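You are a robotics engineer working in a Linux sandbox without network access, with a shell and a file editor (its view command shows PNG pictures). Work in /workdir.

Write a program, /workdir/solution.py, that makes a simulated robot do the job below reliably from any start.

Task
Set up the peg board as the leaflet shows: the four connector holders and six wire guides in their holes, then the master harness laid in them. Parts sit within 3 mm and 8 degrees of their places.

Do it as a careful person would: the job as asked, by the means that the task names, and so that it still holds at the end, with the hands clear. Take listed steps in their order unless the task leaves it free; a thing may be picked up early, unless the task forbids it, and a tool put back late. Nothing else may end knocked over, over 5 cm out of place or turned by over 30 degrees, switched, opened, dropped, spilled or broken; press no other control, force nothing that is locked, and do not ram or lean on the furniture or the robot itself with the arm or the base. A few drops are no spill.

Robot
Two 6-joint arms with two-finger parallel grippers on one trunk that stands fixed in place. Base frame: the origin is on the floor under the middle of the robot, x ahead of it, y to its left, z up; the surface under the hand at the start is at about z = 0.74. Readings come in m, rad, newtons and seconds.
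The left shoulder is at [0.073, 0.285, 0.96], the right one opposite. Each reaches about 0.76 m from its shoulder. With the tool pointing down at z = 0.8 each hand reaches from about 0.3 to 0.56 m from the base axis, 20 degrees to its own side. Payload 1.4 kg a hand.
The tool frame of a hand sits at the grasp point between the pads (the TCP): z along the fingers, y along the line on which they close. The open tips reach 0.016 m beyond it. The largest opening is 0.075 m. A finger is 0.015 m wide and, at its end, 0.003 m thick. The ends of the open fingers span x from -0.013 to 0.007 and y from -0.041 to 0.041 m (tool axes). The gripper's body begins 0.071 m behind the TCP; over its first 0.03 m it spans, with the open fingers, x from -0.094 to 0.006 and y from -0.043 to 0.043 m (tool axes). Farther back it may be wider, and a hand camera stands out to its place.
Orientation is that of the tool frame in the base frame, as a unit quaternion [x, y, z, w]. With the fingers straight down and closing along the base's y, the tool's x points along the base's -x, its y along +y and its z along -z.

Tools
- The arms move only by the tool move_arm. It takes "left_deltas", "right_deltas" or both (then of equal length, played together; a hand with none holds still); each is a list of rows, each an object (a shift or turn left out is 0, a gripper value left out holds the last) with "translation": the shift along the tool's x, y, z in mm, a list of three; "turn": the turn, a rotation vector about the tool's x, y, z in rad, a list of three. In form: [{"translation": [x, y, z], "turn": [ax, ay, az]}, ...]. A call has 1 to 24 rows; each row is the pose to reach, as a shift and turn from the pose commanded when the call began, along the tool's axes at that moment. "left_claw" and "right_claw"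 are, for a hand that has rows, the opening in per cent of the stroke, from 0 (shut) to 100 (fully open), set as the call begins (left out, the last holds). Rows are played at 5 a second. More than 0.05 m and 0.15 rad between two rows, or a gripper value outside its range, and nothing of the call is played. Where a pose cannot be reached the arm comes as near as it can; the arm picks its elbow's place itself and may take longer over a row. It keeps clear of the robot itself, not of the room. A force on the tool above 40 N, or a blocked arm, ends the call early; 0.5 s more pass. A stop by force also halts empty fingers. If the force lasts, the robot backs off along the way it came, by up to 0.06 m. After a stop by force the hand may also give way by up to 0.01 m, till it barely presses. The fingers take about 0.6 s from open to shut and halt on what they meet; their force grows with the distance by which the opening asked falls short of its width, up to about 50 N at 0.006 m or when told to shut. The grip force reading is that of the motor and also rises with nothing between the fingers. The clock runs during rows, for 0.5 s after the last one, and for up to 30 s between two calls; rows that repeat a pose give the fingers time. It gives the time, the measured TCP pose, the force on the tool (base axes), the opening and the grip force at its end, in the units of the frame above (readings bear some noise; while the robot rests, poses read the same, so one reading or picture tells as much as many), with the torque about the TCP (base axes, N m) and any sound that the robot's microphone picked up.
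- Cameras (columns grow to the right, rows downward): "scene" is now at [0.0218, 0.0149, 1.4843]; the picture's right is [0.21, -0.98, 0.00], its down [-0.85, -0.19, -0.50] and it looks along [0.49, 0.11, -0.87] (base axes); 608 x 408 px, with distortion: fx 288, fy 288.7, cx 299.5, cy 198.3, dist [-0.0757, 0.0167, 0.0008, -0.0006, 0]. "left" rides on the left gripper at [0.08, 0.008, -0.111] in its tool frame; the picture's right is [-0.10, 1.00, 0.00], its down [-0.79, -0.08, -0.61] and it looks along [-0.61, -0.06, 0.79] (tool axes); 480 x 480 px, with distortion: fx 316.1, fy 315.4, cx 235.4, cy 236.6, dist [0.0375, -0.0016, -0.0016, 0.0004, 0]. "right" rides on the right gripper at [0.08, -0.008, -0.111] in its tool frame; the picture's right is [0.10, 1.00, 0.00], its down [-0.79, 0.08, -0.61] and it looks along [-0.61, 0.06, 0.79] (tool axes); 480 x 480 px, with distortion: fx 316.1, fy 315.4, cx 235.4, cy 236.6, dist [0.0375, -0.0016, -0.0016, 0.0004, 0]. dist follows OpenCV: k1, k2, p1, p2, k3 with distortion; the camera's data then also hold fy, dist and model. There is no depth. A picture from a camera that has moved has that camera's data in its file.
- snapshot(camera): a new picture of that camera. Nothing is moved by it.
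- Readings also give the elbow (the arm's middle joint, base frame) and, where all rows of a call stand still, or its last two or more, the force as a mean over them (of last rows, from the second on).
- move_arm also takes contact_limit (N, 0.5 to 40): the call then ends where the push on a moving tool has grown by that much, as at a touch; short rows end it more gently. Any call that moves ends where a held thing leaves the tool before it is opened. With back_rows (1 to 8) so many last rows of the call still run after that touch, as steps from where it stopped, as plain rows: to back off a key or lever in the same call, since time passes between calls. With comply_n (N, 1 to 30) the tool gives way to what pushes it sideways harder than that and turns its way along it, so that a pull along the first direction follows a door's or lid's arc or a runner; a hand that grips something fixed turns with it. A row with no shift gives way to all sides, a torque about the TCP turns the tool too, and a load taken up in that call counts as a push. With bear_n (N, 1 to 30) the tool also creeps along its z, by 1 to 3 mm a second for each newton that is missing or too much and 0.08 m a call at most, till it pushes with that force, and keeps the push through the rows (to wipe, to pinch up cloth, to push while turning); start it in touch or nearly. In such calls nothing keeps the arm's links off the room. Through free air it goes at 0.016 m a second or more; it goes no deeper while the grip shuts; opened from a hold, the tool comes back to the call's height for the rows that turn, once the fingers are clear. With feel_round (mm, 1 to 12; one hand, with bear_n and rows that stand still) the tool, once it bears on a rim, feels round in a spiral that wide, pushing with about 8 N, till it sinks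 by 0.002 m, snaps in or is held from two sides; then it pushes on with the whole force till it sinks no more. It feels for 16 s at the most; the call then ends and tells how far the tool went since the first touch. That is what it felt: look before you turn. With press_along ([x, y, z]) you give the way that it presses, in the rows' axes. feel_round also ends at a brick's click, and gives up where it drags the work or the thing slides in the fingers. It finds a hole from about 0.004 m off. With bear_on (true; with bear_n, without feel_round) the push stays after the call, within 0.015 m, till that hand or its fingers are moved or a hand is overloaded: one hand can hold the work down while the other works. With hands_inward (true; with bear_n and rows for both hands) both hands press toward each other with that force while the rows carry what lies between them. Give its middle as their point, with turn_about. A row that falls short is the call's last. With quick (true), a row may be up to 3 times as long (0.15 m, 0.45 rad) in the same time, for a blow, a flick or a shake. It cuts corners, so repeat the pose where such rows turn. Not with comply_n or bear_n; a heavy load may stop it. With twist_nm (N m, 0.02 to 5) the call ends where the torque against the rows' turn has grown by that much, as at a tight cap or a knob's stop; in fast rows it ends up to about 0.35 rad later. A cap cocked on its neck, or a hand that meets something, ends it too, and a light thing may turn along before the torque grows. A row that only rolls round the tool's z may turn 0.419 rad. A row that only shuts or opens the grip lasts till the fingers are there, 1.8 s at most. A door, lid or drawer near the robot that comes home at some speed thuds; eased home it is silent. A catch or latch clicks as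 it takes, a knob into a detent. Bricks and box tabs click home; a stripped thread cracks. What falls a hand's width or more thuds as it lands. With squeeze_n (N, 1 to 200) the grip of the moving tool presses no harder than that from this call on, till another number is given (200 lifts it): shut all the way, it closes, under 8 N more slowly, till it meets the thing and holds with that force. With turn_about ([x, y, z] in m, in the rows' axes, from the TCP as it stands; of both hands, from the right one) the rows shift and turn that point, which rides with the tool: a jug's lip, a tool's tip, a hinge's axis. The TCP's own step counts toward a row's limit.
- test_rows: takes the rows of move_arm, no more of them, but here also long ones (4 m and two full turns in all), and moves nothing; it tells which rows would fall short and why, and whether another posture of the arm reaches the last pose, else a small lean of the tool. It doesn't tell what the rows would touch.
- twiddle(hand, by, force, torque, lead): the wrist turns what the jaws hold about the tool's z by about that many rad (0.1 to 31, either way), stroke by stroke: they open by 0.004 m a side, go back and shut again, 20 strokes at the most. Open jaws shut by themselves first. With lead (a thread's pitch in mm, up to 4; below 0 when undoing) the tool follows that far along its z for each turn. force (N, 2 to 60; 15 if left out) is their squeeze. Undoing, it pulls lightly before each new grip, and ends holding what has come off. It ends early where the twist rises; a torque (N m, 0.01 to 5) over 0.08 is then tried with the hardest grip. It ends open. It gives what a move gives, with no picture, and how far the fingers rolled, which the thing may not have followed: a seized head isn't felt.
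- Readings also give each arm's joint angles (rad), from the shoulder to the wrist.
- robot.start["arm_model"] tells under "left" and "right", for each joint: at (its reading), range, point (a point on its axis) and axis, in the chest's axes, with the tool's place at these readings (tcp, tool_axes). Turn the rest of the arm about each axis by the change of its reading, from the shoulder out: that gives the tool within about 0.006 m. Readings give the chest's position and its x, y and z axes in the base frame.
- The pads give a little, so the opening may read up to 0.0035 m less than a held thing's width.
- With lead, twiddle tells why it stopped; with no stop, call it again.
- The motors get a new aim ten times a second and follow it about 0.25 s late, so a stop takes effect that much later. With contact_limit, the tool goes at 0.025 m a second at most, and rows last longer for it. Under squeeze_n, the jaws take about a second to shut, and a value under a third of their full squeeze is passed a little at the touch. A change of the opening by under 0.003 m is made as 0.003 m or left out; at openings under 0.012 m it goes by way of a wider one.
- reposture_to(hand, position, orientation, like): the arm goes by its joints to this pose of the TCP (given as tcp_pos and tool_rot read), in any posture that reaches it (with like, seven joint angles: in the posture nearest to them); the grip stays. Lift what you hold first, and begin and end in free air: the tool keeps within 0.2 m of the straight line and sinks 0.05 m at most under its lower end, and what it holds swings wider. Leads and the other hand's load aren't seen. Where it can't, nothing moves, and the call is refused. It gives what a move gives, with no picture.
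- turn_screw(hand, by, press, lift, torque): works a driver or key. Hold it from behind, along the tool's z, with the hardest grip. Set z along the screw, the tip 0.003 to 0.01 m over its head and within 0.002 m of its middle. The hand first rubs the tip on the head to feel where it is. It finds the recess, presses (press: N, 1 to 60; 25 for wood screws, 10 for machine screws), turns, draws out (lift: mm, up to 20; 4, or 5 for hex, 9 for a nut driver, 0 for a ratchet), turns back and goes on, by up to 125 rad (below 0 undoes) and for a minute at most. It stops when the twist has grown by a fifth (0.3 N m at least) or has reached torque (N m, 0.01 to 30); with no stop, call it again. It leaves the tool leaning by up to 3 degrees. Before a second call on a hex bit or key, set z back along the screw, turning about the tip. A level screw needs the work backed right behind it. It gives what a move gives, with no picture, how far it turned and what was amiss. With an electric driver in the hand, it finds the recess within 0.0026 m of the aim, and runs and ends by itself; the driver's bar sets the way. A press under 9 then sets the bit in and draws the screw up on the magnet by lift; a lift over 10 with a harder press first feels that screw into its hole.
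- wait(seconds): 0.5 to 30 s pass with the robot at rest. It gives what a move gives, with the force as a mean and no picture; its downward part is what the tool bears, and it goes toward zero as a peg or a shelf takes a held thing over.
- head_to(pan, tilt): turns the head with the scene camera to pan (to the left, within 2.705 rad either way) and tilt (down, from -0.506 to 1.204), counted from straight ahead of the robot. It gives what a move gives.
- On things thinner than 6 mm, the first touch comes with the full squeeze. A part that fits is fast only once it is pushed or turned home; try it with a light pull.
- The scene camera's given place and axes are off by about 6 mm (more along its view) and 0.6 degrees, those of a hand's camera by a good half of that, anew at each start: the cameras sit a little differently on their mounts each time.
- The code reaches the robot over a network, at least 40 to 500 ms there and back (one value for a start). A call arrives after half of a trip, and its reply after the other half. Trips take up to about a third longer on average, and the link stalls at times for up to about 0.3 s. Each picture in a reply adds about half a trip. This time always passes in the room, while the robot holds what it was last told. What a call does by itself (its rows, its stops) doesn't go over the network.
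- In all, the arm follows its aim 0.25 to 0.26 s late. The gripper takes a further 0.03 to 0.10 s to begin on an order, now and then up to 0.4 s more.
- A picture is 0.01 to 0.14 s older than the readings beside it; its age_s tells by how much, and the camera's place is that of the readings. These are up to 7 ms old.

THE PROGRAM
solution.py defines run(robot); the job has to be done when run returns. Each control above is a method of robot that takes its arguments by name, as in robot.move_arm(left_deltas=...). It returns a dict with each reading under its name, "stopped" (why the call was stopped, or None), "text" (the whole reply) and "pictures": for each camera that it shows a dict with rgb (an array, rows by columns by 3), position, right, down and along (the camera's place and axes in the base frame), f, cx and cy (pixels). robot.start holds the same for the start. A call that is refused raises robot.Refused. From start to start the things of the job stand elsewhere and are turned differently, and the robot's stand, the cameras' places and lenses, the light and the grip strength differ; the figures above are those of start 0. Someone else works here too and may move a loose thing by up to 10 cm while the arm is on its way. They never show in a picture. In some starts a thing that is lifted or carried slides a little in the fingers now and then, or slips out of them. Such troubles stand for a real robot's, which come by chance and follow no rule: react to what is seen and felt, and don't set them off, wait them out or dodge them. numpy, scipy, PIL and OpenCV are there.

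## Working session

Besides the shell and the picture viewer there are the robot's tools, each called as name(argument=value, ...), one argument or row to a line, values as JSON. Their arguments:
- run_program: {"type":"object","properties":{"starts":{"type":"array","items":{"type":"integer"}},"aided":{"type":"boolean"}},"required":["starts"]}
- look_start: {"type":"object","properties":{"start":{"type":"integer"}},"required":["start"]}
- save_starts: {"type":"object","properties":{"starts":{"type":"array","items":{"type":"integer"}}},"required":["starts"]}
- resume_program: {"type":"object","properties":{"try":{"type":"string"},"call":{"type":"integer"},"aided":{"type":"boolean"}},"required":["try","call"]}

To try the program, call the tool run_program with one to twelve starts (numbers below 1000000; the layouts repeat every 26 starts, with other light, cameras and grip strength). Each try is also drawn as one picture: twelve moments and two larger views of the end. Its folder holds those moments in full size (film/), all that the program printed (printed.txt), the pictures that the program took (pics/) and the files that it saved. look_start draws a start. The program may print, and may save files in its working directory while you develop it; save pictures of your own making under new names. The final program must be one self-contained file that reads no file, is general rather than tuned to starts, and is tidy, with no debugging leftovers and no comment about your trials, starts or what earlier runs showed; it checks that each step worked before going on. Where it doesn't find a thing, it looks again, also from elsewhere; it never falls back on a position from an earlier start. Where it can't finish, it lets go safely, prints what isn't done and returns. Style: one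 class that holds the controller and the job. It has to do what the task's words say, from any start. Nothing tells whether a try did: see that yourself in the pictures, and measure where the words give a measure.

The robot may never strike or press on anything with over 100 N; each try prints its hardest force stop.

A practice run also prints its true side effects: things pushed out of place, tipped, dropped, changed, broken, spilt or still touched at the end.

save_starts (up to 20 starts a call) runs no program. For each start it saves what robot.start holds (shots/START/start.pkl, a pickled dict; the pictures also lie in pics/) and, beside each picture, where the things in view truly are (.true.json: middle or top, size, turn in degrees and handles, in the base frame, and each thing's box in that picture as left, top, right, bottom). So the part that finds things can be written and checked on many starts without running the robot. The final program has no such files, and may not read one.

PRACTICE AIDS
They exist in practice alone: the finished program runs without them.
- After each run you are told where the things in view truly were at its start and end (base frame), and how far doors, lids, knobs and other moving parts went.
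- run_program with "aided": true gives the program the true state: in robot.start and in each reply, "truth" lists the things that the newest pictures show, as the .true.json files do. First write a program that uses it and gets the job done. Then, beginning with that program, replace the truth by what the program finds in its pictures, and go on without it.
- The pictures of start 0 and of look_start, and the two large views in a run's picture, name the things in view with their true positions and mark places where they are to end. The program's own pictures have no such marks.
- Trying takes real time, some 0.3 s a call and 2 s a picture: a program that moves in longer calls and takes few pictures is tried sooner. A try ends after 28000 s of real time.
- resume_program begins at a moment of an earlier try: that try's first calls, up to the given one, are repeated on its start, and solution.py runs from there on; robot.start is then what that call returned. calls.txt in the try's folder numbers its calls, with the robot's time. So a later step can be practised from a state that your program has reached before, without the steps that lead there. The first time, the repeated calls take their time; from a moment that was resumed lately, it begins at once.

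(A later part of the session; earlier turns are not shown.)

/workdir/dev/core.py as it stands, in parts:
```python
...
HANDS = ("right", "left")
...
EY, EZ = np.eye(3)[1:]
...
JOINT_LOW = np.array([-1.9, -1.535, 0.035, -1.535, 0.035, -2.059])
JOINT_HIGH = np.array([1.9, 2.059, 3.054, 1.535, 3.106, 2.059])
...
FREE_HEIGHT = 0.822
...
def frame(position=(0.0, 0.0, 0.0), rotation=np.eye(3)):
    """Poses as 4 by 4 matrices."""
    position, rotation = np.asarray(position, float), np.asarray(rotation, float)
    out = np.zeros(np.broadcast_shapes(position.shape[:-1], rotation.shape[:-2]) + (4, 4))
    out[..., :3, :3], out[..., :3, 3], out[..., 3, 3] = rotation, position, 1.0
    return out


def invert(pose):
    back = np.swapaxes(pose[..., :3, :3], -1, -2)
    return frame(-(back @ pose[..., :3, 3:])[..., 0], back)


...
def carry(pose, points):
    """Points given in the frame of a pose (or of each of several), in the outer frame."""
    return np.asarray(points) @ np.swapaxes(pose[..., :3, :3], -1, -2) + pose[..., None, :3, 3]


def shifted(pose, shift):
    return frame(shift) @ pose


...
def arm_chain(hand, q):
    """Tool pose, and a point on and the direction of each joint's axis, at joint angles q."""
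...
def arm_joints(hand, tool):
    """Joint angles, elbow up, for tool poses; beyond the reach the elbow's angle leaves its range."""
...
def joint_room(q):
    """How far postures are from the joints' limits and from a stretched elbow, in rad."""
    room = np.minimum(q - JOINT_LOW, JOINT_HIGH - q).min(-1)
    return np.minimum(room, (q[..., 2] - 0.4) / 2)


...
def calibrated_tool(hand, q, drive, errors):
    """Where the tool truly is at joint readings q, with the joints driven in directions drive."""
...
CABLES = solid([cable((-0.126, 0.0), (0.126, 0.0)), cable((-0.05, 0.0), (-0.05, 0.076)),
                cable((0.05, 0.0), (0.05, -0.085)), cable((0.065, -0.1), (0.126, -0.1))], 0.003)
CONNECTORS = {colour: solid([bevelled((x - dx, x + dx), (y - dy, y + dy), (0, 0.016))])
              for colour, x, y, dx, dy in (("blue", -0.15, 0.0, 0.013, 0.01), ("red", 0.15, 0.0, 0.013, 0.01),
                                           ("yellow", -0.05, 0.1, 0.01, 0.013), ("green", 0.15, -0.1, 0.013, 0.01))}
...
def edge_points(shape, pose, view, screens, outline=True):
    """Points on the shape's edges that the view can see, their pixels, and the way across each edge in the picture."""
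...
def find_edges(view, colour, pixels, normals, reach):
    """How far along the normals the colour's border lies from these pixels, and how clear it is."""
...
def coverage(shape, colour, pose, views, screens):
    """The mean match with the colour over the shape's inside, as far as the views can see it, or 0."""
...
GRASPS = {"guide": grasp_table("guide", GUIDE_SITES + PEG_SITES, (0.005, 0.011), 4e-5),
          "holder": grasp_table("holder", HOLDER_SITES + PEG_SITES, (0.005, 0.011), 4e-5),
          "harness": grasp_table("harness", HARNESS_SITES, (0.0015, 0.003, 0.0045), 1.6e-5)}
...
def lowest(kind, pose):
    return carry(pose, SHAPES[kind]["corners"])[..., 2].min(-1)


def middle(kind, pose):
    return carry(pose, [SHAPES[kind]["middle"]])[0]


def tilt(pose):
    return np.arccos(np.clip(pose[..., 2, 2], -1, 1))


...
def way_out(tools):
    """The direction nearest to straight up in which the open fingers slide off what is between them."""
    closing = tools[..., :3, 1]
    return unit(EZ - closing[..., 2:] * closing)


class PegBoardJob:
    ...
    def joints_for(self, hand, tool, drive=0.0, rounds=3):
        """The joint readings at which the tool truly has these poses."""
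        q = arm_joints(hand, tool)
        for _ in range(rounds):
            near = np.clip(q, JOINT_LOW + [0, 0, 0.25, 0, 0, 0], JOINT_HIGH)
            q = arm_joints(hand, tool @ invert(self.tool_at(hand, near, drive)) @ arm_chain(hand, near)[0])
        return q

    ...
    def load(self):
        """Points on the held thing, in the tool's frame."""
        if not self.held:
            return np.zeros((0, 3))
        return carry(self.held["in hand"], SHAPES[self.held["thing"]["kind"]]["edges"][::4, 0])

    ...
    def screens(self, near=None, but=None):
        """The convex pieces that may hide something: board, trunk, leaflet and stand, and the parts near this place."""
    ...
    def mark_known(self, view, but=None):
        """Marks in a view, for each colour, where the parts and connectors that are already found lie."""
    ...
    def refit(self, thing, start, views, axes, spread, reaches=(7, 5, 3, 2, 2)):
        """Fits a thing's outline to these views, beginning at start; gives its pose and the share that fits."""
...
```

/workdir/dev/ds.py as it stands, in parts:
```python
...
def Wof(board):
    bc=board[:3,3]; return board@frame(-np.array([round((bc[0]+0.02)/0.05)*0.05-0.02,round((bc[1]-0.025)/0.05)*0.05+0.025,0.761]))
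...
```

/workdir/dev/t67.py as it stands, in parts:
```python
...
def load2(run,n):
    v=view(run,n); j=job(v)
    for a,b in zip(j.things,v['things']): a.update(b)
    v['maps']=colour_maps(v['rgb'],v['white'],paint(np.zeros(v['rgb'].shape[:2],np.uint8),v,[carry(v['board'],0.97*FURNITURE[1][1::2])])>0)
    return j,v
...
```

```bash
cd /workdir/runs; for s in 46 47; do echo == $s; python3 - <<E
import re
L=[l.split() for l in open('025_start$s/calls.txt')]
print([ (l[0],l[1]) for l in L if l[3]=='head_to'])
print(set(len(l) for l in L))
E
done; cat /workdir/dev/ds.py; cat /workdir/dev/src/10_shapes.py | sed -n '95,206p'
```

```text
== 46
[('5', '9.5'), ('56', '105.4'), ('445', '725.5'), ('497', '824.3')]
{4}
== 47
[('6', '12.6'), ('55', '116.1'), ('533', '959.9')]
{4}
"""Evaluation cases: hand views with the true poses of the parts."""
from dv import *
import os,sys
def Wof(board):
    bc=board[:3,3]; return board@frame(-np.array([round((bc[0]+0.02)/0.05)*0.05-0.02,round((bc[1]-0.025)/0.05)*0.05+0.025,0.761]))
def job(v):
    class R: start={}
    j=PegBoardJob(R); j.board=v['board']; j.stand=v['stand']; j.leaflet=v['leaflet']; return j
def cases(run):
    p=f'/tmp/cases_{run}.pkl'
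    if os.path.exists(p): return pickle.load(open(p,'rb'))
    V=[pickle.load(open(f,'rb')) for f in sorted(glob.glob(f'/workdir/runs/{run}/v/*.pkl'))]; out=[]
    if run.startswith('014'):
        from t24 import known
        k=known(run)
        for v in V: v['things']=k['parts']+[k['harness']]; v['stand']=k['stand']; v['leaflet']=k['leaflet']; v['held']=None
    for n,v in enumerate(V):
        if v['camera'] not in HANDS or n<12 or v['board'] is None: continue
        W=Wof(v['board']); poses=[]
        for i in range(10):
            kind=v['things'][i]['kind']
            if v['held'] and v['held'][0]==i: T=v['tool']@v['held'][1]
            else: T=next((u['things'][i]['pose'] for u in V[n:n+60] if u['things'][i]['pose'] is not None),None)
            c=[t for t in v['truth'] if kind in t['name']]
            if T is not None and c:
                m=middle(kind,T); t=min(c,key=lambda t:np.linalg.norm(carry(W,[t['centre']])[0]-m)); tc=carry(W,[t['centre']])[0]
                if np.linalg.norm(tc-m)<0.008 and abs(np.degrees(tilt(T))-t['tilt'])<4:
                    R=T[:3,:3] if t['tilt']>1 else W[:3,:3]@about(2,np.radians(t['yaw']))
                    poses.append((frame(tc,R)@frame(-SHAPES[kind]['middle']),True)); continue
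            poses.append((T,False))
        ok=[i for i,(T,g) in enumerate(poses) if g and np.linalg.norm(T[:3,3]-v['pose'][:3,3])<0.3 and ((abs(pixels_of(v,[middle(v['things'][i]['kind'],T)])[0]-240)<205).all())]
        if ok: out.append(dict(run=run,id=v['id'],ok=ok,poses=[T for T,_ in poses],held=v['held'] and v['held'][0],stand=v['stand'],leaflet=v['leaflet'],harness=v['things'][10]['pose']))
    pickle.dump(out,open(p,'wb')); return out
def load(c,maps=True):
    v=view(c['run'],c['id']); v['stand']=c['stand']; v['leaflet']=c['leaflet']; j=job(v)
    for p,T in zip(j.parts,c['poses']): p['pose']=T
    j.harness['pose']=c['harness']
    if maps: v['maps']=colour_maps(v['rgb'],v['white'],paint(np.zeros(v['rgb'].shape[:2],np.uint8),v,[carry(v['board'],0.97*FURNITURE[1][1::2])])>0)
    return j,v
def samples(runs):
    S={k:[] for k in COLOURS+('bg',)}; rng=np.random.default_rng(0)
    for run in runs:
        for c in cases(run):
            j,v=load(c,False); im=cv2.GaussianBlur(v['rgb'],(0,0),0.6); allm=np.zeros((480,480),np.uint8)
            for p in j.parts:
                if p['pose'] is not None: paint(allm,v,pieces_of(SHAPES[p['kind']],p['pose']))
            if c['harness'] is not None: paint(allm,v,pieces_of(HARNESS,c['harness']))
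            for i in c['ok']:
                p=j.parts[i]; sh=SHAPES[p['kind']]; m=cv2.erode(paint(np.zeros((480,480),np.uint8),v,pieces_of(sh,p['pose'])),np.ones((7,7),np.uint8))
                P=carry(p['pose'],FILLINGS[p['kind']]+sh['middle']); P=P[rng.choice(len(P),300)]; sc=j.screens(p['pose'][:3,3],p)
                for d in np.r_[np.eye(3),-np.eye(3)]: P=P[in_sight(v,P+0.002*d,sc)] if len(P) else P
                if len(P):
                    px=pixels_of(v,P).round().astype(int); px=px[m[px[:,1],px[:,0]]>0]; S[p['colour']].append(np.c_[im[px[:,1],px[:,0]],np.tile(v['white'],(len(px),1))])
            bg=np.argwhere((cv2.dilate(allm,np.ones((31,31),np.uint8))>0)&(cv2.dilate(allm,np.ones((15,15),np.uint8))==0))
            if len(bg) and all(T is not None for T in c['poses']): bg=bg[rng.choice(len(bg),600)]; S['bg'].append(np.c_[im[bg[:,0],bg[:,1]],np.tile(v['white'],(len(bg),1))])
    return {k:np.vstack(x+[np.zeros((0,6))]) for k,x in S.items()}
RUNS=['014_start%d'%i for i in range(6)]+['017_start0','017_start5']+['018_start%d'%i for i in range(1,13)]
if __name__=='__main__':
    S=samples(sys.argv[1:] or RUNS); pickle.dump(S,open('/tmp/S.pkl','wb')); print({k:len(x) for k,x in S.items()})
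            beyond = np.abs((flat[near] - middle) @ pose[:3, :3]) - half
            distance = np.linalg.norm(np.maximum(beyond, 0), axis=1) + np.minimum(beyond.max(1), 0)
            gaps[near] = np.minimum(gaps[near], distance - radii[near])
    return gaps.reshape(centres.shape[:-1]).min(-1, initial=limit)


# The parts: the origin is where the peg meets the body, the peg points along -z, the wire runs along x.
BODY = PEG_LENGTH = 0.014
PEG_TIP = np.array([[0.0, 0.0, -PEG_LENGTH]])
PEG = np.vstack([box((-0.005, 0.005), (-0.005, 0.005), (0.001, -0.0115)),
                 box((-0.003, 0.003), (-0.003, 0.003), (-PEG_LENGTH,))])
PRONG = wall((-0.005, 0.005), 0.014, 0.005, 0.042, 0.006)
SIDE_WALL = wall((-0.016, 0.016), 0.017, 0.004, 0.028, 0.0055)
BACK_WALL = wall((-0.017, 0.017), 0.02, 0.004, 0.028, 0.0055) @ about(2, np.pi / 2).T
GUIDE = solid([PEG, bevelled((-0.008, 0.008), (-0.014, 0.014), (0, BODY)), PRONG, PRONG * [1, -1, 1]])
HOLDER = solid([PEG, bevelled((-0.02, 0.016), (-0.017, 0.017), (0, BODY)),
                SIDE_WALL, SIDE_WALL * [1, -1, 1], BACK_WALL])

# The harness: the origin is under the middle of its trunk, x runs from the blue to the red connector.
CABLE_RADIUS, CABLE_HEIGHT = 0.0055, 0.0057
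CABLES = solid([cable((-0.126, 0.0), (0.126, 0.0)), cable((-0.05, 0.0), (-0.05, 0.076)),
                cable((0.05, 0.0), (0.05, -0.085)), cable((0.065, -0.1), (0.126, -0.1))], 0.003)
CONNECTORS = {colour: solid([bevelled((x - dx, x + dx), (y - dy, y + dy), (0, 0.016))])
              for colour, x, y, dx, dy in (("blue", -0.15, 0.0, 0.013, 0.01), ("red", 0.15, 0.0, 0.013, 0.01),
                                           ("yellow", -0.05, 0.1, 0.01, 0.013), ("green", 0.15, -0.1, 0.013, 0.01))}
CABLE_LINE = np.vstack([np.linspace(piece[:12].mean(0), piece[12:].mean(0), 10) for piece in CABLES["pieces"]])
HARNESS = solid(CABLES["pieces"] + [shape["corners"] for shape in CONNECTORS.values()], 0.01)
SHAPES = {"guide": GUIDE, "holder": HOLDER, "harness": HARNESS}

# What the leaflet shows: each part's colour, its hole, and the way its wire leaves, in quarter turns.
LAYOUT = [("blue", "A3", 3), ("red", "G3", 1), ("yellow", "C5", 2), ("green", "G1", 1), ("orange", "B3", 1),
          ("orange", "D3", 1), ("orange", "F3", 1), ("orange", "F1", 1), ("orange", "C4", 0), ("orange", "E2", 0)]
COLOURS = ("blue", "red", "yellow", "green", "orange")
HARNESS_SEAT = frame([0.0, 0.0, BODY], about(2, -np.pi / 2))

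# The bench, in the frame of the board that is bolted to it: top, board, bolts, lip, walls, bin and spools.
BENCH = BENCH_Z - BOARD_Z
FURNITURE = [box((-0.19, 0.5), (-0.64, 0.64), (-0.06, BENCH)), box((-0.13, 0.13), (-0.18, 0.18), (-0.06, 0.0)),
             *(box((x - 0.006, x + 0.006), (y - 0.006, y + 0.006), (0.0, 0.005))
               for x in (-0.122, 0.122) for y in (-0.172, 0.172)),
             box((-0.19, -0.18), (-0.64, 0.64), (-0.06, BENCH + 0.005)), box((0.485, 0.55), (-0.7, 0.7), (-0.06, 0.14)),
             box((-0.195, 0.5), (-0.68, -0.623), (-0.06, 0.14)), box((-0.195, 0.5), (0.623, 0.68), (-0.06, 0.14)),
             box((0.3, 0.48), (-0.61, -0.45), (-0.06, 0.065)), box((0.37, 0.49), (0.37, 0.62), (-0.06, 0.06))]

# The layer over the bench that parts may fill, and the loose peg stand and leaflet, each in its own frame.
LAYER = box((-0.19, 0.5), (-0.64, 0.64), (-0.06, 0.043))
STAND = box((-0.148, 0.148), (-0.075, 0.075), (BENCH, -0.001))
STAND_HOLES = box((-0.12, -0.06, 0.0, 0.06, 0.12), (-0.04, 0.04), (-0.001,))
LEAFLET = box((-0.006, 0.08), (-0.218, 0.218), (-0.01, 0.31))
LEAFLET_LEAN = frame([0.0, 0.0, BENCH], about(1, np.radians(22)))

# The robot's own body, in its base frame: the platform, the head's pole and the two shoulders.
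TRUNK = [block(box((-0.2, 0.162), (-0.44, 0.44), (0.78, 0.875))),
         block(box((-0.07, 0.075), (-0.075, 0.075), (0.8, 1.5))),
         *(block(box((0.0, 0.13), (y - 0.06, y + 0.06), (0.8, 1.08))) for y in (-0.3, 0.3))]

# A finger, from its tip to its root: height along the tool's z, x of its back, thickness.
FINGER = np.array([[0.0155, -0.008, 0.003], [0.003, -0.017, 0.0063], [-0.009, -0.026, 0.0093], [-0.026, -0.04, 0.0145],
                   [-0.038, -0.055, 0.02], [-0.046, -0.072, 0.023], [-0.051, -0.094, 0.023], [-0.066, -0.094, 0.025]])
FINGER_FRONT = 0.007
FINGER_PLANES = [face_planes(np.vstack([box((back, FINGER_FRONT), (0, thick), (z,)) for z, back, thick in rows]))
                 for rows in (FINGER[:4], FINGER[3:])]
PALM = box((-0.1, 0.012), (-0.07, 0.07), (-0.1, -0.06))


def finger_spheres():
    """Small spheres on the surface of a finger whose pad lies in y = 0; their radii are a safety margin."""
    rows = []
    for z in (0.0155, 0.011, 0.006, 0.001, -0.005, -0.012, -0.02, -0.029, -0.038, -0.046, -0.051, -0.064):
        back, thick = (np.interp(-z, -FINGER[:, 0], FINGER[:, i]) for i in (1, 2))
        line = np.linspace(back, FINGER_FRONT, int((FINGER_FRONT - back) / (0.005 + 0.12 * (0.016 - z))) + 2)
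        faces = (thick, line), (0.0, line if z > -0.015 else line[[0, -1]])
        rows += [[x, y, z, 0.0005 + 0.03 * (0.016 - z)] for y, xs in faces for x in xs]
    return np.array(rows)


FINGER_SPHERES = finger_spheres()
HAND_SPHERES = np.array([[x, y, -0.08, 0.014] for x in (-0.087, -0.058, -0.03, -0.001) for y in (-0.035, 0.0, 0.035)]
                        + [[-0.044, 0.0, z, 0.037] for z in (-0.11, -0.14, -0.17)]
                        + [[x, 0.0, -0.125, 0.018] for x in (0.0, 0.03, 0.06)]
                        + [[0.087, y, -0.119, 0.021] for y in (-0.008, 0.008)])


def gripper_spheres(opening):
    """Centres, in the tool's frame, and radii of spheres that stand for the gripper at each of these openings."""
    opening = np.asarray(opening, float)
    finger = FINGER_SPHERES[:, :3] + opening[..., None, None] * EY / 2
    palm = np.broadcast_to(HAND_SPHERES[:, :3], opening.shape + (len(HAND_SPHERES), 3))
    radii = np.r_[np.tile(FINGER_SPHERES[:, 3], 2), HAND_SPHERES[:, 3]]
    return np.concatenate([finger, finger * [1, -1, 1], palm], -2), radii


def arm_spheres(hand, q):
    """Centres and radii of spheres that stand for the forearm and the wrist."""
    _, points, axes = arm_chain(hand, q)
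    elbow, knuckle, centre = points[..., 2, :], points[..., 3, :], points[..., 4, :]
    motor = centre - 0.055 * SIDE[hand] * axes[..., 4, :]
    forearm = [knuckle + share * (elbow - knuckle) for share in (0.0, 0.25, 0.5, 0.75)]
    return np.stack([centre, motor] + forearm, -2), 0.052


def trunk_gap(hand, q):
    """The gap between the hand and the robot's own body at these postures."""
    centres, radii = gripper_spheres(FULL_OPENING)
    wrist, radius = arm_spheres(hand, q)
    keep = (centres[:, 2] < -0.03) | (np.arange(len(centres)) % 5 == 0)
    return np.minimum(clearance(carry(arm_chain(hand, q)[0], centres[keep]), radii[keep], TRUNK),
                      clearance(wrist[..., :2, :], radius, TRUNK))


def blocks_of(kind, pose):
    return [block(piece, pose) for piece in SHAPES[kind]["pieces"]]
```

```bash
cd /workdir/dev; export OMP_NUM_THREADS=1 OPENBLAS_NUM_THREADS=1; cat > t78.py <<'E'
from t67 import *
rows=[]
for n in (144,138,162,170):
    j,v=load2('026_start67',n); t=j.harness; pose=t['pose'] if t['pose'] is not None else v['tool']@v['held'][1]
    j.mark_known(v,t); sc=j.screens(pose[:3,3],t)
    print(n,v['white'],[(c,round(coverage(s,c,pose,[v],sc),2)) for c,s in CONNECTORS.items()],'cables',round(coverage(CABLES,'black',pose,[v],sc),2))
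    im=cv2.resize(v['rgb'],None,fx=2,fy=2,interpolation=cv2.INTER_CUBIC)
    for c,s in list(CONNECTORS.items())+[('black',CABLES)]:
        P,px,nm=edge_points(s,pose,v,sc)
        if len(P):
            miss,clear=find_edges(v,c,px,nm,2); print('   ',c,len(P),'clear',(clear>0.3).mean().round(2),'miss',np.median(miss).round(1),np.std(miss).round(1))
            for p,k in zip(px,clear): cv2.circle(im,tuple(np.round(2*p+0.5).astype(int)),1,(0,0,255) if k>0.3 else (255,0,255),-1)
    m=np.dstack([v['maps']['red'],v['maps']['black'],np.maximum(v['maps']['blue'],v['maps']['yellow'])])
    rows.append(np.vstack([im[:560,200:760],cv2.resize(m,None,fx=2,fy=2)[:560,200:760]]))
cv2.imwrite('/tmp/m.png',cv2.resize(np.hstack(rows)[:,:,::-1],None,fx=0.8,fy=0.8,interpolation=cv2.INTER_AREA))
E
python3 t78.py
```

```text
144 [255. 255. 255.] [('blue', np.float64(0.0)), ('red', np.float64(-0.58)), ('yellow', np.float64(0.0)), ('green', np.float64(-0.62))] cables -0.46
    red 74 clear 0.35 miss 0.3 1.0
    green 22 clear 0.09 miss 0.1 1.6
    black 187 clear 0.42 miss 0.2 0.8
138 [255. 255. 255.] [('blue', np.float64(0.0)), ('red', np.float64(-0.72)), ('yellow', np.float64(0.0)), ('green', np.float64(0.0))] cables -0.47
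    red 74 clear 0.35 miss 0.4 0.9
    black 189 clear 0.39 miss 0.1 0.9
162 [255. 255. 255.] [('blue', np.float64(0.0)), ('red', np.float64(-0.29)), ('yellow', np.float64(-0.14)), ('green', np.float64(0.0))] cables -0.34
    red 74 clear 0.3 miss 0.3 1.0
    yellow 57 clear 0.35 miss 0.1 1.4
    green 23 clear 0.48 miss -0.3 0.8
    black 240 clear 0.3 miss 0.3 1.1
170 [255. 255. 255.] [('blue', np.float64(-1.0)), ('red', np.float64(0.0)), ('yellow', np.float64(-0.14)), ('green', np.float64(0.0))] cables -0.65
    blue 32 clear 0.34 miss -0.5 0.4
    yellow 51 clear 0.55 miss 0.9 1.6
    black 81 clear 0.41 miss 0.2 0.7
```

View /tmp/m.png

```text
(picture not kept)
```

```bash
cd /workdir/runs; python3 - <<'E'
import cv2, numpy as np, glob, os
out=[]
for s,hc in ((46,2),(47,2)):
    P=sorted(glob.glob(f'025_start{s}/pics/*.png')); sc=[i for i,p in enumerate(P) if 'scene' in p]
    print(s,[os.path.basename(P[i]) for i in sc])
    L=[l.split() for l in open(f'025_start{s}/calls.txt')]
    h=[int(l[0]) for l in L if l[3]=='head_to'][2]
    print(' '.join('%s:%s:%s'%(l[0],l[1],l[3][:4]) for l in L[h-22:h+3]))
E
```

```text
46 ['000_scene.png', '008_scene.png', '009_scene.png', '073_scene.png', '494_scene.png', '548_scene.png']
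424:683.0:move 425:686.0:move 426:686.0:snap 427:691.4:move 428:692.7:move 429:697.3:move 430:699.0:move 431:699.8:repo 432:699.9:snap 433:701.5:move 434:702.9:move 435:702.9:snap 436:704.4:move 437:705.7:move 438:707.9:move 439:709.5:move 440:712.2:move 441:712.3:snap 442:717.0:move 443:720.0:move 444:724.4:move 445:725.5:head 446:726.5:wait 447:726.6:snap 448:732.1:move
47 ['000_scene.png', '010_scene.png', '011_scene.png', '073_scene.png', '587_scene.png']
512:919.6:snap 513:922.7:move 514:922.9:snap 515:927.9:move 516:929.8:move 517:930.0:snap 518:933.2:move 519:934.1:repo 520:934.4:snap 521:936.5:move 522:938.5:move 523:938.8:snap 524:940.7:move 525:942.1:move 526:943.4:move 527:945.8:move 528:947.6:move 529:950.1:move 530:952.1:move 531:956.9:move 532:958.6:move 533:959.9:head 534:961.1:wait 535:961.3:snap 536:967.0:move
```

```bash
cd /workdir/runs; python3 - <<'E'
import cv2, numpy as np, glob, os
rows=[]
for s,key in ((46,'494_scene'),(47,'587_scene')):
    P=sorted(glob.glob(f'025_start{s}/pics/*.png')); i=[k for k,p in enumerate(P) if key in p][0]
    ims=[]
    for p in P[i-2:i+2]:
        im=cv2.imread(p); im=cv2.resize(im,(596,400) if 'scene' in p else (400,400)); cv2.putText(im,f'{s} '+os.path.basename(p),(5,20),0,0.6,(0,0,255),2); ims.append(im)
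    rows.append(np.hstack(ims))
cv2.imwrite('/tmp/m.png',np.vstack(rows))
E
```

```text
(no output)
```

View /tmp/m.png

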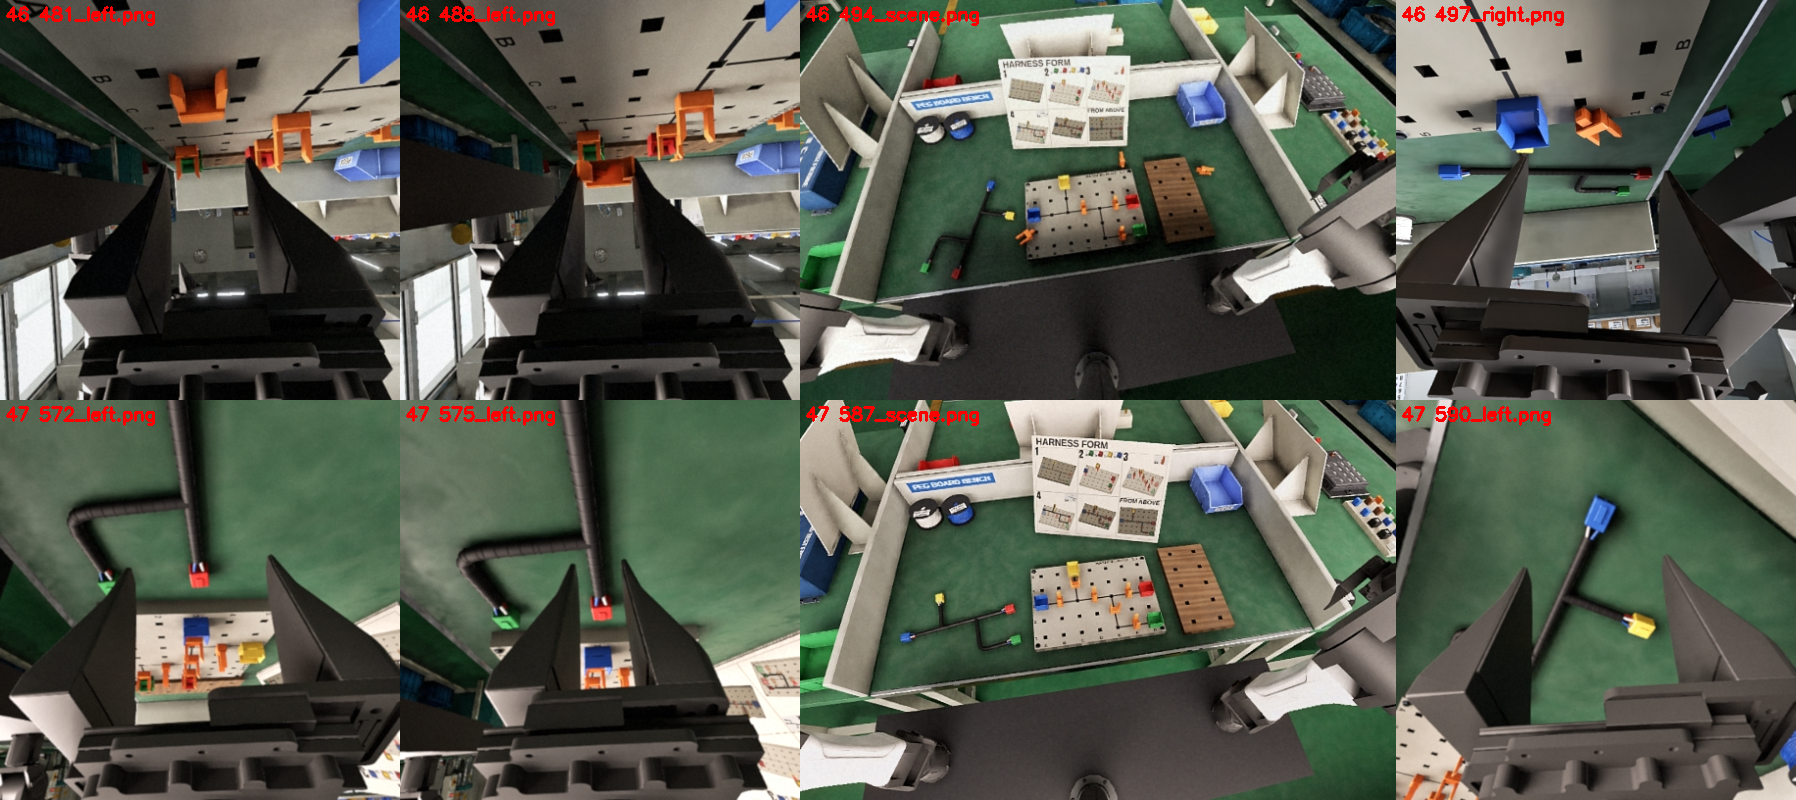

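```bash
cd /workdir/dev; export OMP_NUM_THREADS=1 OPENBLAS_NUM_THREADS=1; cat dv.py; cat > t79.py <<'E'
from t67 import *
import core
runs=sorted(os.path.basename(r) for p in ('018','019','020','021','024','026') for r in glob.glob(f'/workdir/runs/{p}_*'))
C=[]
for run in runs:
    if not os.path.exists(f'/workdir/runs/{run}/log.txt'): continue
    h=False;k=0
    for l in open(f'/workdir/runs/{run}/log.txt'):
        m=re.search(r'TAKE ([a-z]+)',l)
        if m: h=m.group(1)=='master'; k=0
        m=re.search(r'(confirm|hold) v(\d+)',l)
        if m and h: C.append((run,int(m.group(2)),m.group(1),k)); k+=1
def black(v,a,sig):
    white=v['white']; level=float(white.mean()); smooth=cv2.GaussianBlur(v['rgb'].astype(np.float32),(0,0),0.6)
    image=smooth*(level/white).astype(np.float32); value=image.max(2); chroma=value-image.min(2)
    glare=(smooth.max(2)-236)/8
    burnt=cv2.blur((glare>1).astype(np.float32),(sig,sig))
    m=np.minimum(((0.4+a*np.minimum(2*burnt,1))*level-value)/15,(0.12*level-chroma)/5)
    return (128+127*np.clip(m,-1,1)).astype(np.uint8),float((glare>1).mean())
VAR=[(0,61),(0.2,61),(0.35,61),(0.35,121),(0.45,61)]
def one(c):
    run,n,what,k=c; j,v=load2(run,n); t=j.harness
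    tr=[x for x in v['truth'] if 'harness' in x['name']]
    if not tr: return
    W=Wof(v['board']); tc=carry(W,[tr[0]['centre']])[0]; res=[]
    for a,sig in VAR:
        v['maps']['black'],b=black(v,a,sig)
        if what=='confirm':
            pose=t['pose']
            if pose is None: return
            lean=0.002 if tilt(pose)<0.02 else 0.03; d=0.003 if k==0 else 0.002
            p,s=j.refit(t,pose,[v],frame(middle('harness',pose)),(lean,lean,0.01,d,d,0.001))
        else:
            tool=v['tool']; p,s=j.refit(t,tool@v['held'][1],[v],tool,(0.01,0.0075,0.003,0.001,0.0004,0.001),(5,3,2,2))
        res.append([s,*(1000*(middle('harness',p)-tc))])
    return c,b,v['fixed'],np.array(res),tc[2]
if __name__=='__main__':
    with Pool(2) as P: R=[r for r in P.map(one,C,4) if r]
    pickle.dump(R,open('/tmp/R79.pkl','wb'))
    R=[r for r in R if np.linalg.norm(r[3][0,1:])<6]
    for what in ('confirm','hold'):
        for lo,hi in ((0,0.02),(0.02,0.1),(0.1,0.3),(0.3,1)):
            S=np.array([r[3] for r in R if r[0][2]==what and lo<=r[1]<hi])
            if len(S): print(what,lo,hi,len(S),'share',S[:,:,0].mean(0).round(2),'min',S[:,:,0].min(0).round(2),'xy err',np.linalg.norm(S[:,:,1:3],axis=2).mean(0).round(2))
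    for r in sorted([r for r in R if r[0][2]=='confirm'],key=lambda r:r[3][0,0])[:25]: print(r[0],round(r[1],2),int(r[2]),round(r[4],3),r[3][:,0].round(2),np.linalg.norm(r[3][0,1:]).round(1))
E
python3 t79.py
```

```text
import pickle, glob, numpy as np, cv2
from core import *
np.set_printoptions(precision=4, suppress=True, linewidth=170)
def view(run,i):
    v=pickle.load(open(f'/workdir/runs/{run}/v/{i:04d}.pkl','rb')); v['rgb']=cv2.imread(f'/workdir/runs/{run}/v/{i:04d}.png')[:,:,::-1].copy(); return v
def nviews(run): return len(glob.glob(f'/workdir/runs/{run}/v/*.pkl'))
def montage(ims,cols,path='/tmp/a.png',scale=1):
    ims=[cv2.resize(i,None,fx=scale,fy=scale,interpolation=cv2.INTER_CUBIC if scale>1 else cv2.INTER_AREA) if scale!=1 else i for i in ims]
    h=max(i.shape[0] for i in ims); w=max(i.shape[1] for i in ims)
    W=np.zeros((h*((len(ims)+cols-1)//cols),w*cols,3),np.uint8)
    for k,i in enumerate(ims):
        if i.ndim==2: i=np.dstack([i]*3)
        W[k//cols*h:k//cols*h+i.shape[0],k%cols*w:k%cols*w+i.shape[1]]=i
    cv2.imwrite(path,W[:,:,::-1])
def rect(v,T,o,eu,ev,ur,vr,res,grid=0.01,gamma=1.0,lab=2):
    """rectify onto the plane o+u*eu+v*ev (in frame T)"""
    us=np.arange(ur[0],ur[1],res); vs=np.arange(vr[0],vr[1],res)
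    P=np.asarray(o)+us[None,:,None]*np.asarray(eu)+vs[:,None,None]*np.asarray(ev)
    px=pixels_of(v,carry(T,P.reshape(-1,3))).reshape(len(vs),len(us),2)
    im=cv2.remap(v['rgb'],px.astype(np.float32),None,cv2.INTER_CUBIC)
    im=(255*(im/255.)**gamma).astype(np.uint8)
    if grid:
        ov=im.copy()
        for k in range(int(np.ceil(ur[0]/grid)),int(ur[1]/grid)+1):
            x=int(round((k*grid-ur[0])/res)); cv2.line(ov,(x,0),(x,len(vs)),(0,255,255) if k%5 else (255,0,255),1)
        for k in range(int(np.ceil(vr[0]/grid)),int(vr[1]/grid)+1):
            y=int(round((k*grid-vr[0])/res)); cv2.line(ov,(0,y),(len(us),y),(0,255,255) if k%5 else (255,0,255),1)
        im=cv2.addWeighted(im,0.7,ov,0.3,0)
        for k in range(int(np.ceil(ur[0]/grid)),int(ur[1]/grid)+1):
            if k%lab==0: cv2.putText(im,'%.0f'%(k*grid*1000),(int((k*grid-ur[0])/res)-8,12),0,0.36,(255,255,0),1)
        for k in range(int(np.ceil(vr[0]/grid)),int(vr[1]/grid)+1):
            if k%lab==0: cv2.putText(im,'%.0f'%(k*grid*1000),(0,int((k*grid-vr[0])/res)+4),0,0.36,(255,255,0),1)
    return im
def recal(run):
    V=[view(run,i) for i in range(1,nviews(run)+1)]
    class R: start={}
    j=PegBoardJob(R); j.board=V[-1]['board']
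    for h in HANDS:
        vs=[v for v in V if v['camera']==h and v['fixed']]
        if not vs: continue
        for v in vs: j.fix_on_board(v)
        j.find_fingertips(h,[v for v in vs if v['width']>0.074][:10])
        for _ in range(2): j.calibrate(h)
    for v in V:
        h=v['camera']
        if h in HANDS:
            if not v['fixed']: v['pose']=j.tool_at(h,v['q'],v['drive'])@j.mount[h]
            v['tool']=v['pose']@invert(j.mount[h])
    return j,[None]+V
confirm 0 0.02 207 share [0.77 0.77 0.77 0.77 0.77] min [0.54 0.55 0.55 0.54 0.55] xy err [0.94 0.94 0.94 0.94 0.94]
confirm 0.02 0.1 38 share [0.78 0.78 0.78 0.78 0.78] min [0.59 0.6  0.6  0.59 0.59] xy err [0.92 0.92 0.92 0.92 0.92]
confirm 0.1 0.3 2 share [0.92 0.91 0.9  0.9  0.89] min [0.89 0.88 0.88 0.86 0.87] xy err [0.7 0.7 0.7 0.7 0.7]
confirm 0.3 1 9 share [0.39 0.39 0.39 0.39 0.39] min [0.29 0.29 0.29 0.29 0.29] xy err [1.05 1.05 1.05 1.05 1.05]
hold 0 0.02 255 share [0.72 0.72 0.72 0.72 0.72] min [0.39 0.39 0.38 0.39 0.38] xy err [0.76 0.76 0.76 0.76 0.76]
hold 0.02 0.1 22 share [0.78 0.78 0.78 0.78 0.78] min [0.45 0.46 0.44 0.47 0.44] xy err [1.01 1.   0.99 1.   0.99]
hold 0.1 0.3 2 share [0.58 0.64 0.65 0.68 0.66] min [0.57 0.63 0.63 0.65 0.64] xy err [0.55 0.47 0.45 0.41 0.42]
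hold 0.3 1 6 share [0.48 0.54 0.6  0.6  0.6 ] min [0.38 0.47 0.55 0.56 0.55] xy err [1.34 1.33 1.32 1.32 1.32]
('026_start67', 144, 'confirm', 0) 0.55 0 0.747 [0.29 0.29 0.29 0.29 0.29] 1.1
('026_start67', 162, 'confirm', 0) 0.57 0 0.747 [0.34 0.34 0.34 0.34 0.34] 1.1
('026_start67', 138, 'confirm', 0) 0.59 0 0.747 [0.34 0.34 0.34 0.34 0.34] 1.5
('026_start67', 150, 'confirm', 0) 0.5 0 0.747 [0.34 0.34 0.34 0.34 0.34] 1.1
('026_start67', 156, 'confirm', 0) 0.55 0 0.747 [0.38 0.38 0.38 0.38 0.38] 0.8
('026_start67', 168, 'confirm', 0) 0.57 0 0.747 [0.45 0.45 0.45 0.45 0.45] 1.3
('026_start67', 129, 'confirm', 0) 0.55 0 0.747 [0.45 0.45 0.45 0.45 0.45] 2.3
('026_start67', 169, 'confirm', 1) 0.62 0 0.747 [0.47 0.47 0.47 0.47 0.47] 1.0
('026_start67', 130, 'confirm', 1) 0.56 0 0.747 [0.49 0.49 0.49 0.49 0.49] 2.5
('026_start76', 175, 'confirm', 1) 0.0 1 0.782 [0.54 0.55 0.55 0.54 0.55] 0.6
('018_start7', 170, 'confirm', 1) 0.0 1 0.782 [0.55 0.55 0.55 0.55 0.55] 0.7
('026_start76', 167, 'confirm', 1) 0.02 1 0.782 [0.55 0.55 0.55 0.54 0.55] 0.4
('026_start76', 150, 'confirm', 0) 0.0 1 0.782 [0.55 0.55 0.55 0.55 0.55] 0.3
('026_start76', 159, 'confirm', 1) 0.0 1 0.782 [0.56 0.56 0.56 0.56 0.56] 0.5
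('026_start76', 151, 'confirm', 1) 0.02 1 0.782 [0.56 0.56 0.56 0.56 0.55] 0.4
('018_start7', 169, 'confirm', 0) 0.0 1 0.782 [0.57 0.57 0.57 0.57 0.57] 2.3
('024_start50', 154, 'confirm', 0) 0.0 1 0.782 [0.58 0.58 0.58 0.58 0.58] 1.1
('026_start76', 166, 'confirm', 0) 0.0 1 0.782 [0.58 0.58 0.58 0.58 0.58] 0.3
('021_start35', 133, 'confirm', 1) 0.01 1 0.747 [0.58 0.58 0.58 0.58 0.58] 0.6
('021_start35', 153, 'confirm', 1) 0.03 1 0.782 [0.59 0.6  0.61 0.6  0.6 ] 0.5
('019_start16', 161, 'confirm', 0) 0.0 0 0.747 [0.6 0.6 0.6 0.6 0.6] 2.2
('024_start24', 157, 'confirm', 0) 0.0 0 0.747 [0.6 0.6 0.6 0.6 0.6] 1.9
('024_start50', 128, 'confirm', 0) 0.01 0 0.747 [0.6 0.6 0.6 0.6 0.6] 1.9
('026_start76', 174, 'confirm', 0) 0.02 1 0.782 [0.61 0.6  0.6  0.59 0.59] 0.6
('026_start76', 158, 'confirm', 0) 0.02 1 0.782 [0.61 0.6  0.6  0.6  0.6 ] 0.4
```

```bash
cd /workdir/dev; export OMP_NUM_THREADS=1 OPENBLAS_NUM_THREADS=1; cat > t80.py <<'E'
from t67 import *
np.set_printoptions(precision=3,suppress=True,linewidth=200)
j,v=load2('026_start76',88); j.errors=v['errors']; t=j.things[5]; G=GRASPS['guide']['pose'][2110]; T=t['pose']@G
print('q',v['q'],v['drive'])
for r in (0,0.02,0.04): print(r,j.joints_for('right',shifted(T,r*way_out(T))),joint_room(j.joints_for('right',shifted(T,r*way_out(T)))))
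rise=FREE_HEIGHT-lowest('guide',t['pose']); q=j.joints_for('right',shifted(T,rise*EZ)); print(rise,q,joint_room(q), way_out(T))
print(v['errors']['right'][:6])
E
python3 t80.py; grep -n "def way_out" -A8 src/*.py
```

```text
q [ 0.074  0.99   0.731  1.174  1.538 -0.177] [-1.     1.    -1.     1.    -0.924  1.   ]
0 [ 0.08   0.974  1.119  0.797  1.533 -0.173] 0.3596136200307722
0.02 [ 0.079  0.95   1.082  0.858  1.533 -0.174] 0.34110992423370295
0.04 [ 0.079  0.932  1.034  0.924  1.533 -0.174] 0.31697502019631424
0.08315255873261329 [ 0.077  0.984  0.749  1.157  1.533 -0.176] 0.17467006579714056 [-0.  0.  1.]
[0.001 0.004 0.007 0.113 0.005 0.045]
src/25_grasps.py:83:def way_out(tools):
src/25_grasps.py-84-    """The direction nearest to straight up in which the open fingers slide off what is between them."""
src/25_grasps.py-85-    closing = tools[..., :3, 1]
src/25_grasps.py-86-    return unit(EZ - closing[..., 2:] * closing)
```

```bash
cd /workdir/dev; export OMP_NUM_THREADS=1 OPENBLAS_NUM_THREADS=1; cat > t81.py <<'E'
from t67 import *
np.set_printoptions(precision=2,suppress=True,linewidth=220)
rng=np.random.default_rng(0)
def solve(hand,tool,e,floors):
    q=arm_joints(hand,tool)
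    for f in floors:
        near=np.clip(q,np.r_[JOINT_LOW[:2],f,JOINT_LOW[3:]],JOINT_HIGH)
        q=arm_joints(hand,tool@invert(calibrated_tool(hand,near,0.0,e))@arm_chain(hand,near)[0])
    return q
E=[]
for r in sorted(glob.glob('/workdir/runs/026_*')):
    run=os.path.basename(r); v=pickle.load(open(sorted(glob.glob(r+'/v/*.pkl'))[-1],'rb'))
    for h in HANDS: E.append((run,h,v['errors'][h]))
E.append(('neg','right',E[-2][2]*np.where(np.arange(36)==3,-1,1)))
for run,h,e in E:
    print(run,h,e[:6].round(3).tolist())
    if abs(e[3])<0.05: continue
    for floors in ((.285,)*3,(.9,.285,.285),(.9,.285,.285,.285),(.8,.6,.285,.285,.285),(.9,)+(.285,)*7):
        out=[]
        for q2 in (0.55,0.62,0.7,0.8,0.9,1.1,1.5):
            q=np.c_[rng.uniform(-.6,.6,200),rng.uniform(.7,1.1,200),np.full(200,q2),rng.uniform(.2,1.4,200),rng.uniform(1.2,1.9,200),rng.uniform(-1,1,200)]
            T=calibrated_tool(h,q,0.0,e); s=solve(h,T,e,floors); ok=s[:,2]>0.34
            d=1000*np.linalg.norm((calibrated_tool(h,s,0.0,e)-T)[ok,:3,3],axis=1)
            out.append('%3d%% %4.1f'%(100*(~ok).mean(),d.max() if len(d) else -1))
        print('   ',len(floors),floors[0],' | '.join(out))
E
python3 t81.py
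```

```text
026_start46 right [-0.0, 0.002, 0.008, 0.02, 0.001, 0.01]
026_start46 left [0.001, -0.004, -0.003, -0.07, -0.0, 0.007]
    3 0.285   0%  0.6 |   0%  0.4 |   0%  0.1 |   0%  0.0 |   0%  0.0 |   0%  0.0 |   0%  0.0
    3 0.9   0%  0.6 |   0%  0.4 |   0%  0.1 |   0%  0.0 |   0%  0.0 |   0%  0.0 |   0%  0.0
    4 0.9   0%  0.4 |   0%  0.2 |   0%  0.0 |   0%  0.0 |   0%  0.0 |   0%  0.0 |   0%  0.0
    5 0.8   0%  0.3 |   0%  0.1 |   0%  0.0 |   0%  0.0 |   0%  0.0 |   0%  0.0 |   0%  0.0
    8 0.9   0%  0.1 |   0%  0.0 |   0%  0.0 |   0%  0.0 |   0%  0.0 |   0%  0.0 |   0%  0.0
026_start47 right [-0.002, 0.001, -0.0, 0.034, -0.022, -0.014]
026_start47 left [-0.003, -0.005, 0.006, 0.011, -0.016, -0.005]
026_start67 right [0.004, -0.003, -0.006, -0.091, 0.009, -0.058]
    3 0.285   0%  0.8 |   0%  0.9 |   0%  0.5 |   0%  0.2 |   0%  0.1 |   0%  0.0 |   0%  0.0
    3 0.9   0%  0.8 |   0%  0.9 |   0%  0.5 |   0%  0.2 |   0%  0.1 |   0%  0.0 |   0%  0.0
    4 0.9   0%  0.5 |   0%  0.5 |   0%  0.2 |   0%  0.0 |   0%  0.0 |   0%  0.0 |   0%  0.0
    5 0.8   0%  0.3 |   0%  0.3 |   0%  0.1 |   0%  0.0 |   0%  0.0 |   0%  0.0 |   0%  0.0
    8 0.9   0%  0.1 |   0%  0.1 |   0%  0.0 |   0%  0.0 |   0%  0.0 |   0%  0.0 |   0%  0.0
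026_start67 left [0.002, -0.003, -0.005, -0.057, 0.009, 0.017]
    3 0.285   0%  0.4 |   0%  0.2 |   0%  0.1 |   0%  0.0 |   0%  0.0 |   0%  0.0 |   0%  0.0
    3 0.9   0%  0.4 |   0%  0.2 |   0%  0.1 |   0%  0.0 |   0%  0.0 |   0%  0.0 |   0%  0.0
    4 0.9   0%  0.2 |   0%  0.1 |   0%  0.0 |   0%  0.0 |   0%  0.0 |   0%  0.0 |   0%  0.0
    5 0.8   0%  0.1 |   0%  0.0 |   0%  0.0 |   0%  0.0 |   0%  0.0 |   0%  0.0 |   0%  0.0
    8 0.9   0%  0.0 |   0%  0.0 |   0%  0.0 |   0%  0.0 |   0%  0.0 |   0%  0.0 |   0%  0.0
026_start76 right [0.001, -0.0, 0.007, 0.112, 0.005, 0.044]
    3 0.285  99%  1.0 | 100% -1.0 | 100% -1.0 |  89%  6.5 |   4% 10.7 |   0%  0.0 |   0%  0.0
    3 0.9   0%  1.0 |   0%  1.3 |   0%  1.1 |   0%  0.5 |   0%  0.2 |   0%  0.0 |   0%  0.0
    4 0.9   0%  0.5 |   0%  0.7 |   0%  0.6 |   0%  0.2 |   0%  0.0 |   0%  0.0 |   0%  0.0
    5 0.8   0%  0.3 |   0%  0.4 |   0%  0.3 |   0%  0.0 |   0%  0.0 |   0%  0.0 |   0%  0.0
    8 0.9   0%  0.1 |   0%  0.2 |   0%  0.1 |   0%  0.0 |   0%  0.0 |   0%  0.0 |   0%  0.0
026_start76 left [-0.005, -0.005, 0.003, 0.006, -0.017, -0.034]
neg right [0.001, -0.0, 0.007, -0.112, 0.005, 0.044]
    3 0.285 100% -1.0 | 100% -1.0 | 100% -1.0 |  93%  9.6 |  13% 10.7 |   0%  0.1 |   0%  0.1
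    3 0.9   0%  0.9 |   0%  1.2 |   0%  1.1 |   0%  0.4 |   0%  0.1 |   0%  0.1 |   0%  0.1
    4 0.9   0%  0.5 |   0%  0.7 |   0%  0.6 |   0%  0.1 |   0%  0.0 |   0%  0.0 |   0%  0.0
    5 0.8   0%  0.2 |   0%  0.4 |   0%  0.3 |   0%  0.0 |   0%  0.0 |   0%  0.0 |   0%  0.0
    8 0.9   0%  0.1 |   0%  0.2 |   0%  0.1 |   0%  0.0 |   0%  0.0 |   0%  0.0 |   0%  0.0
```

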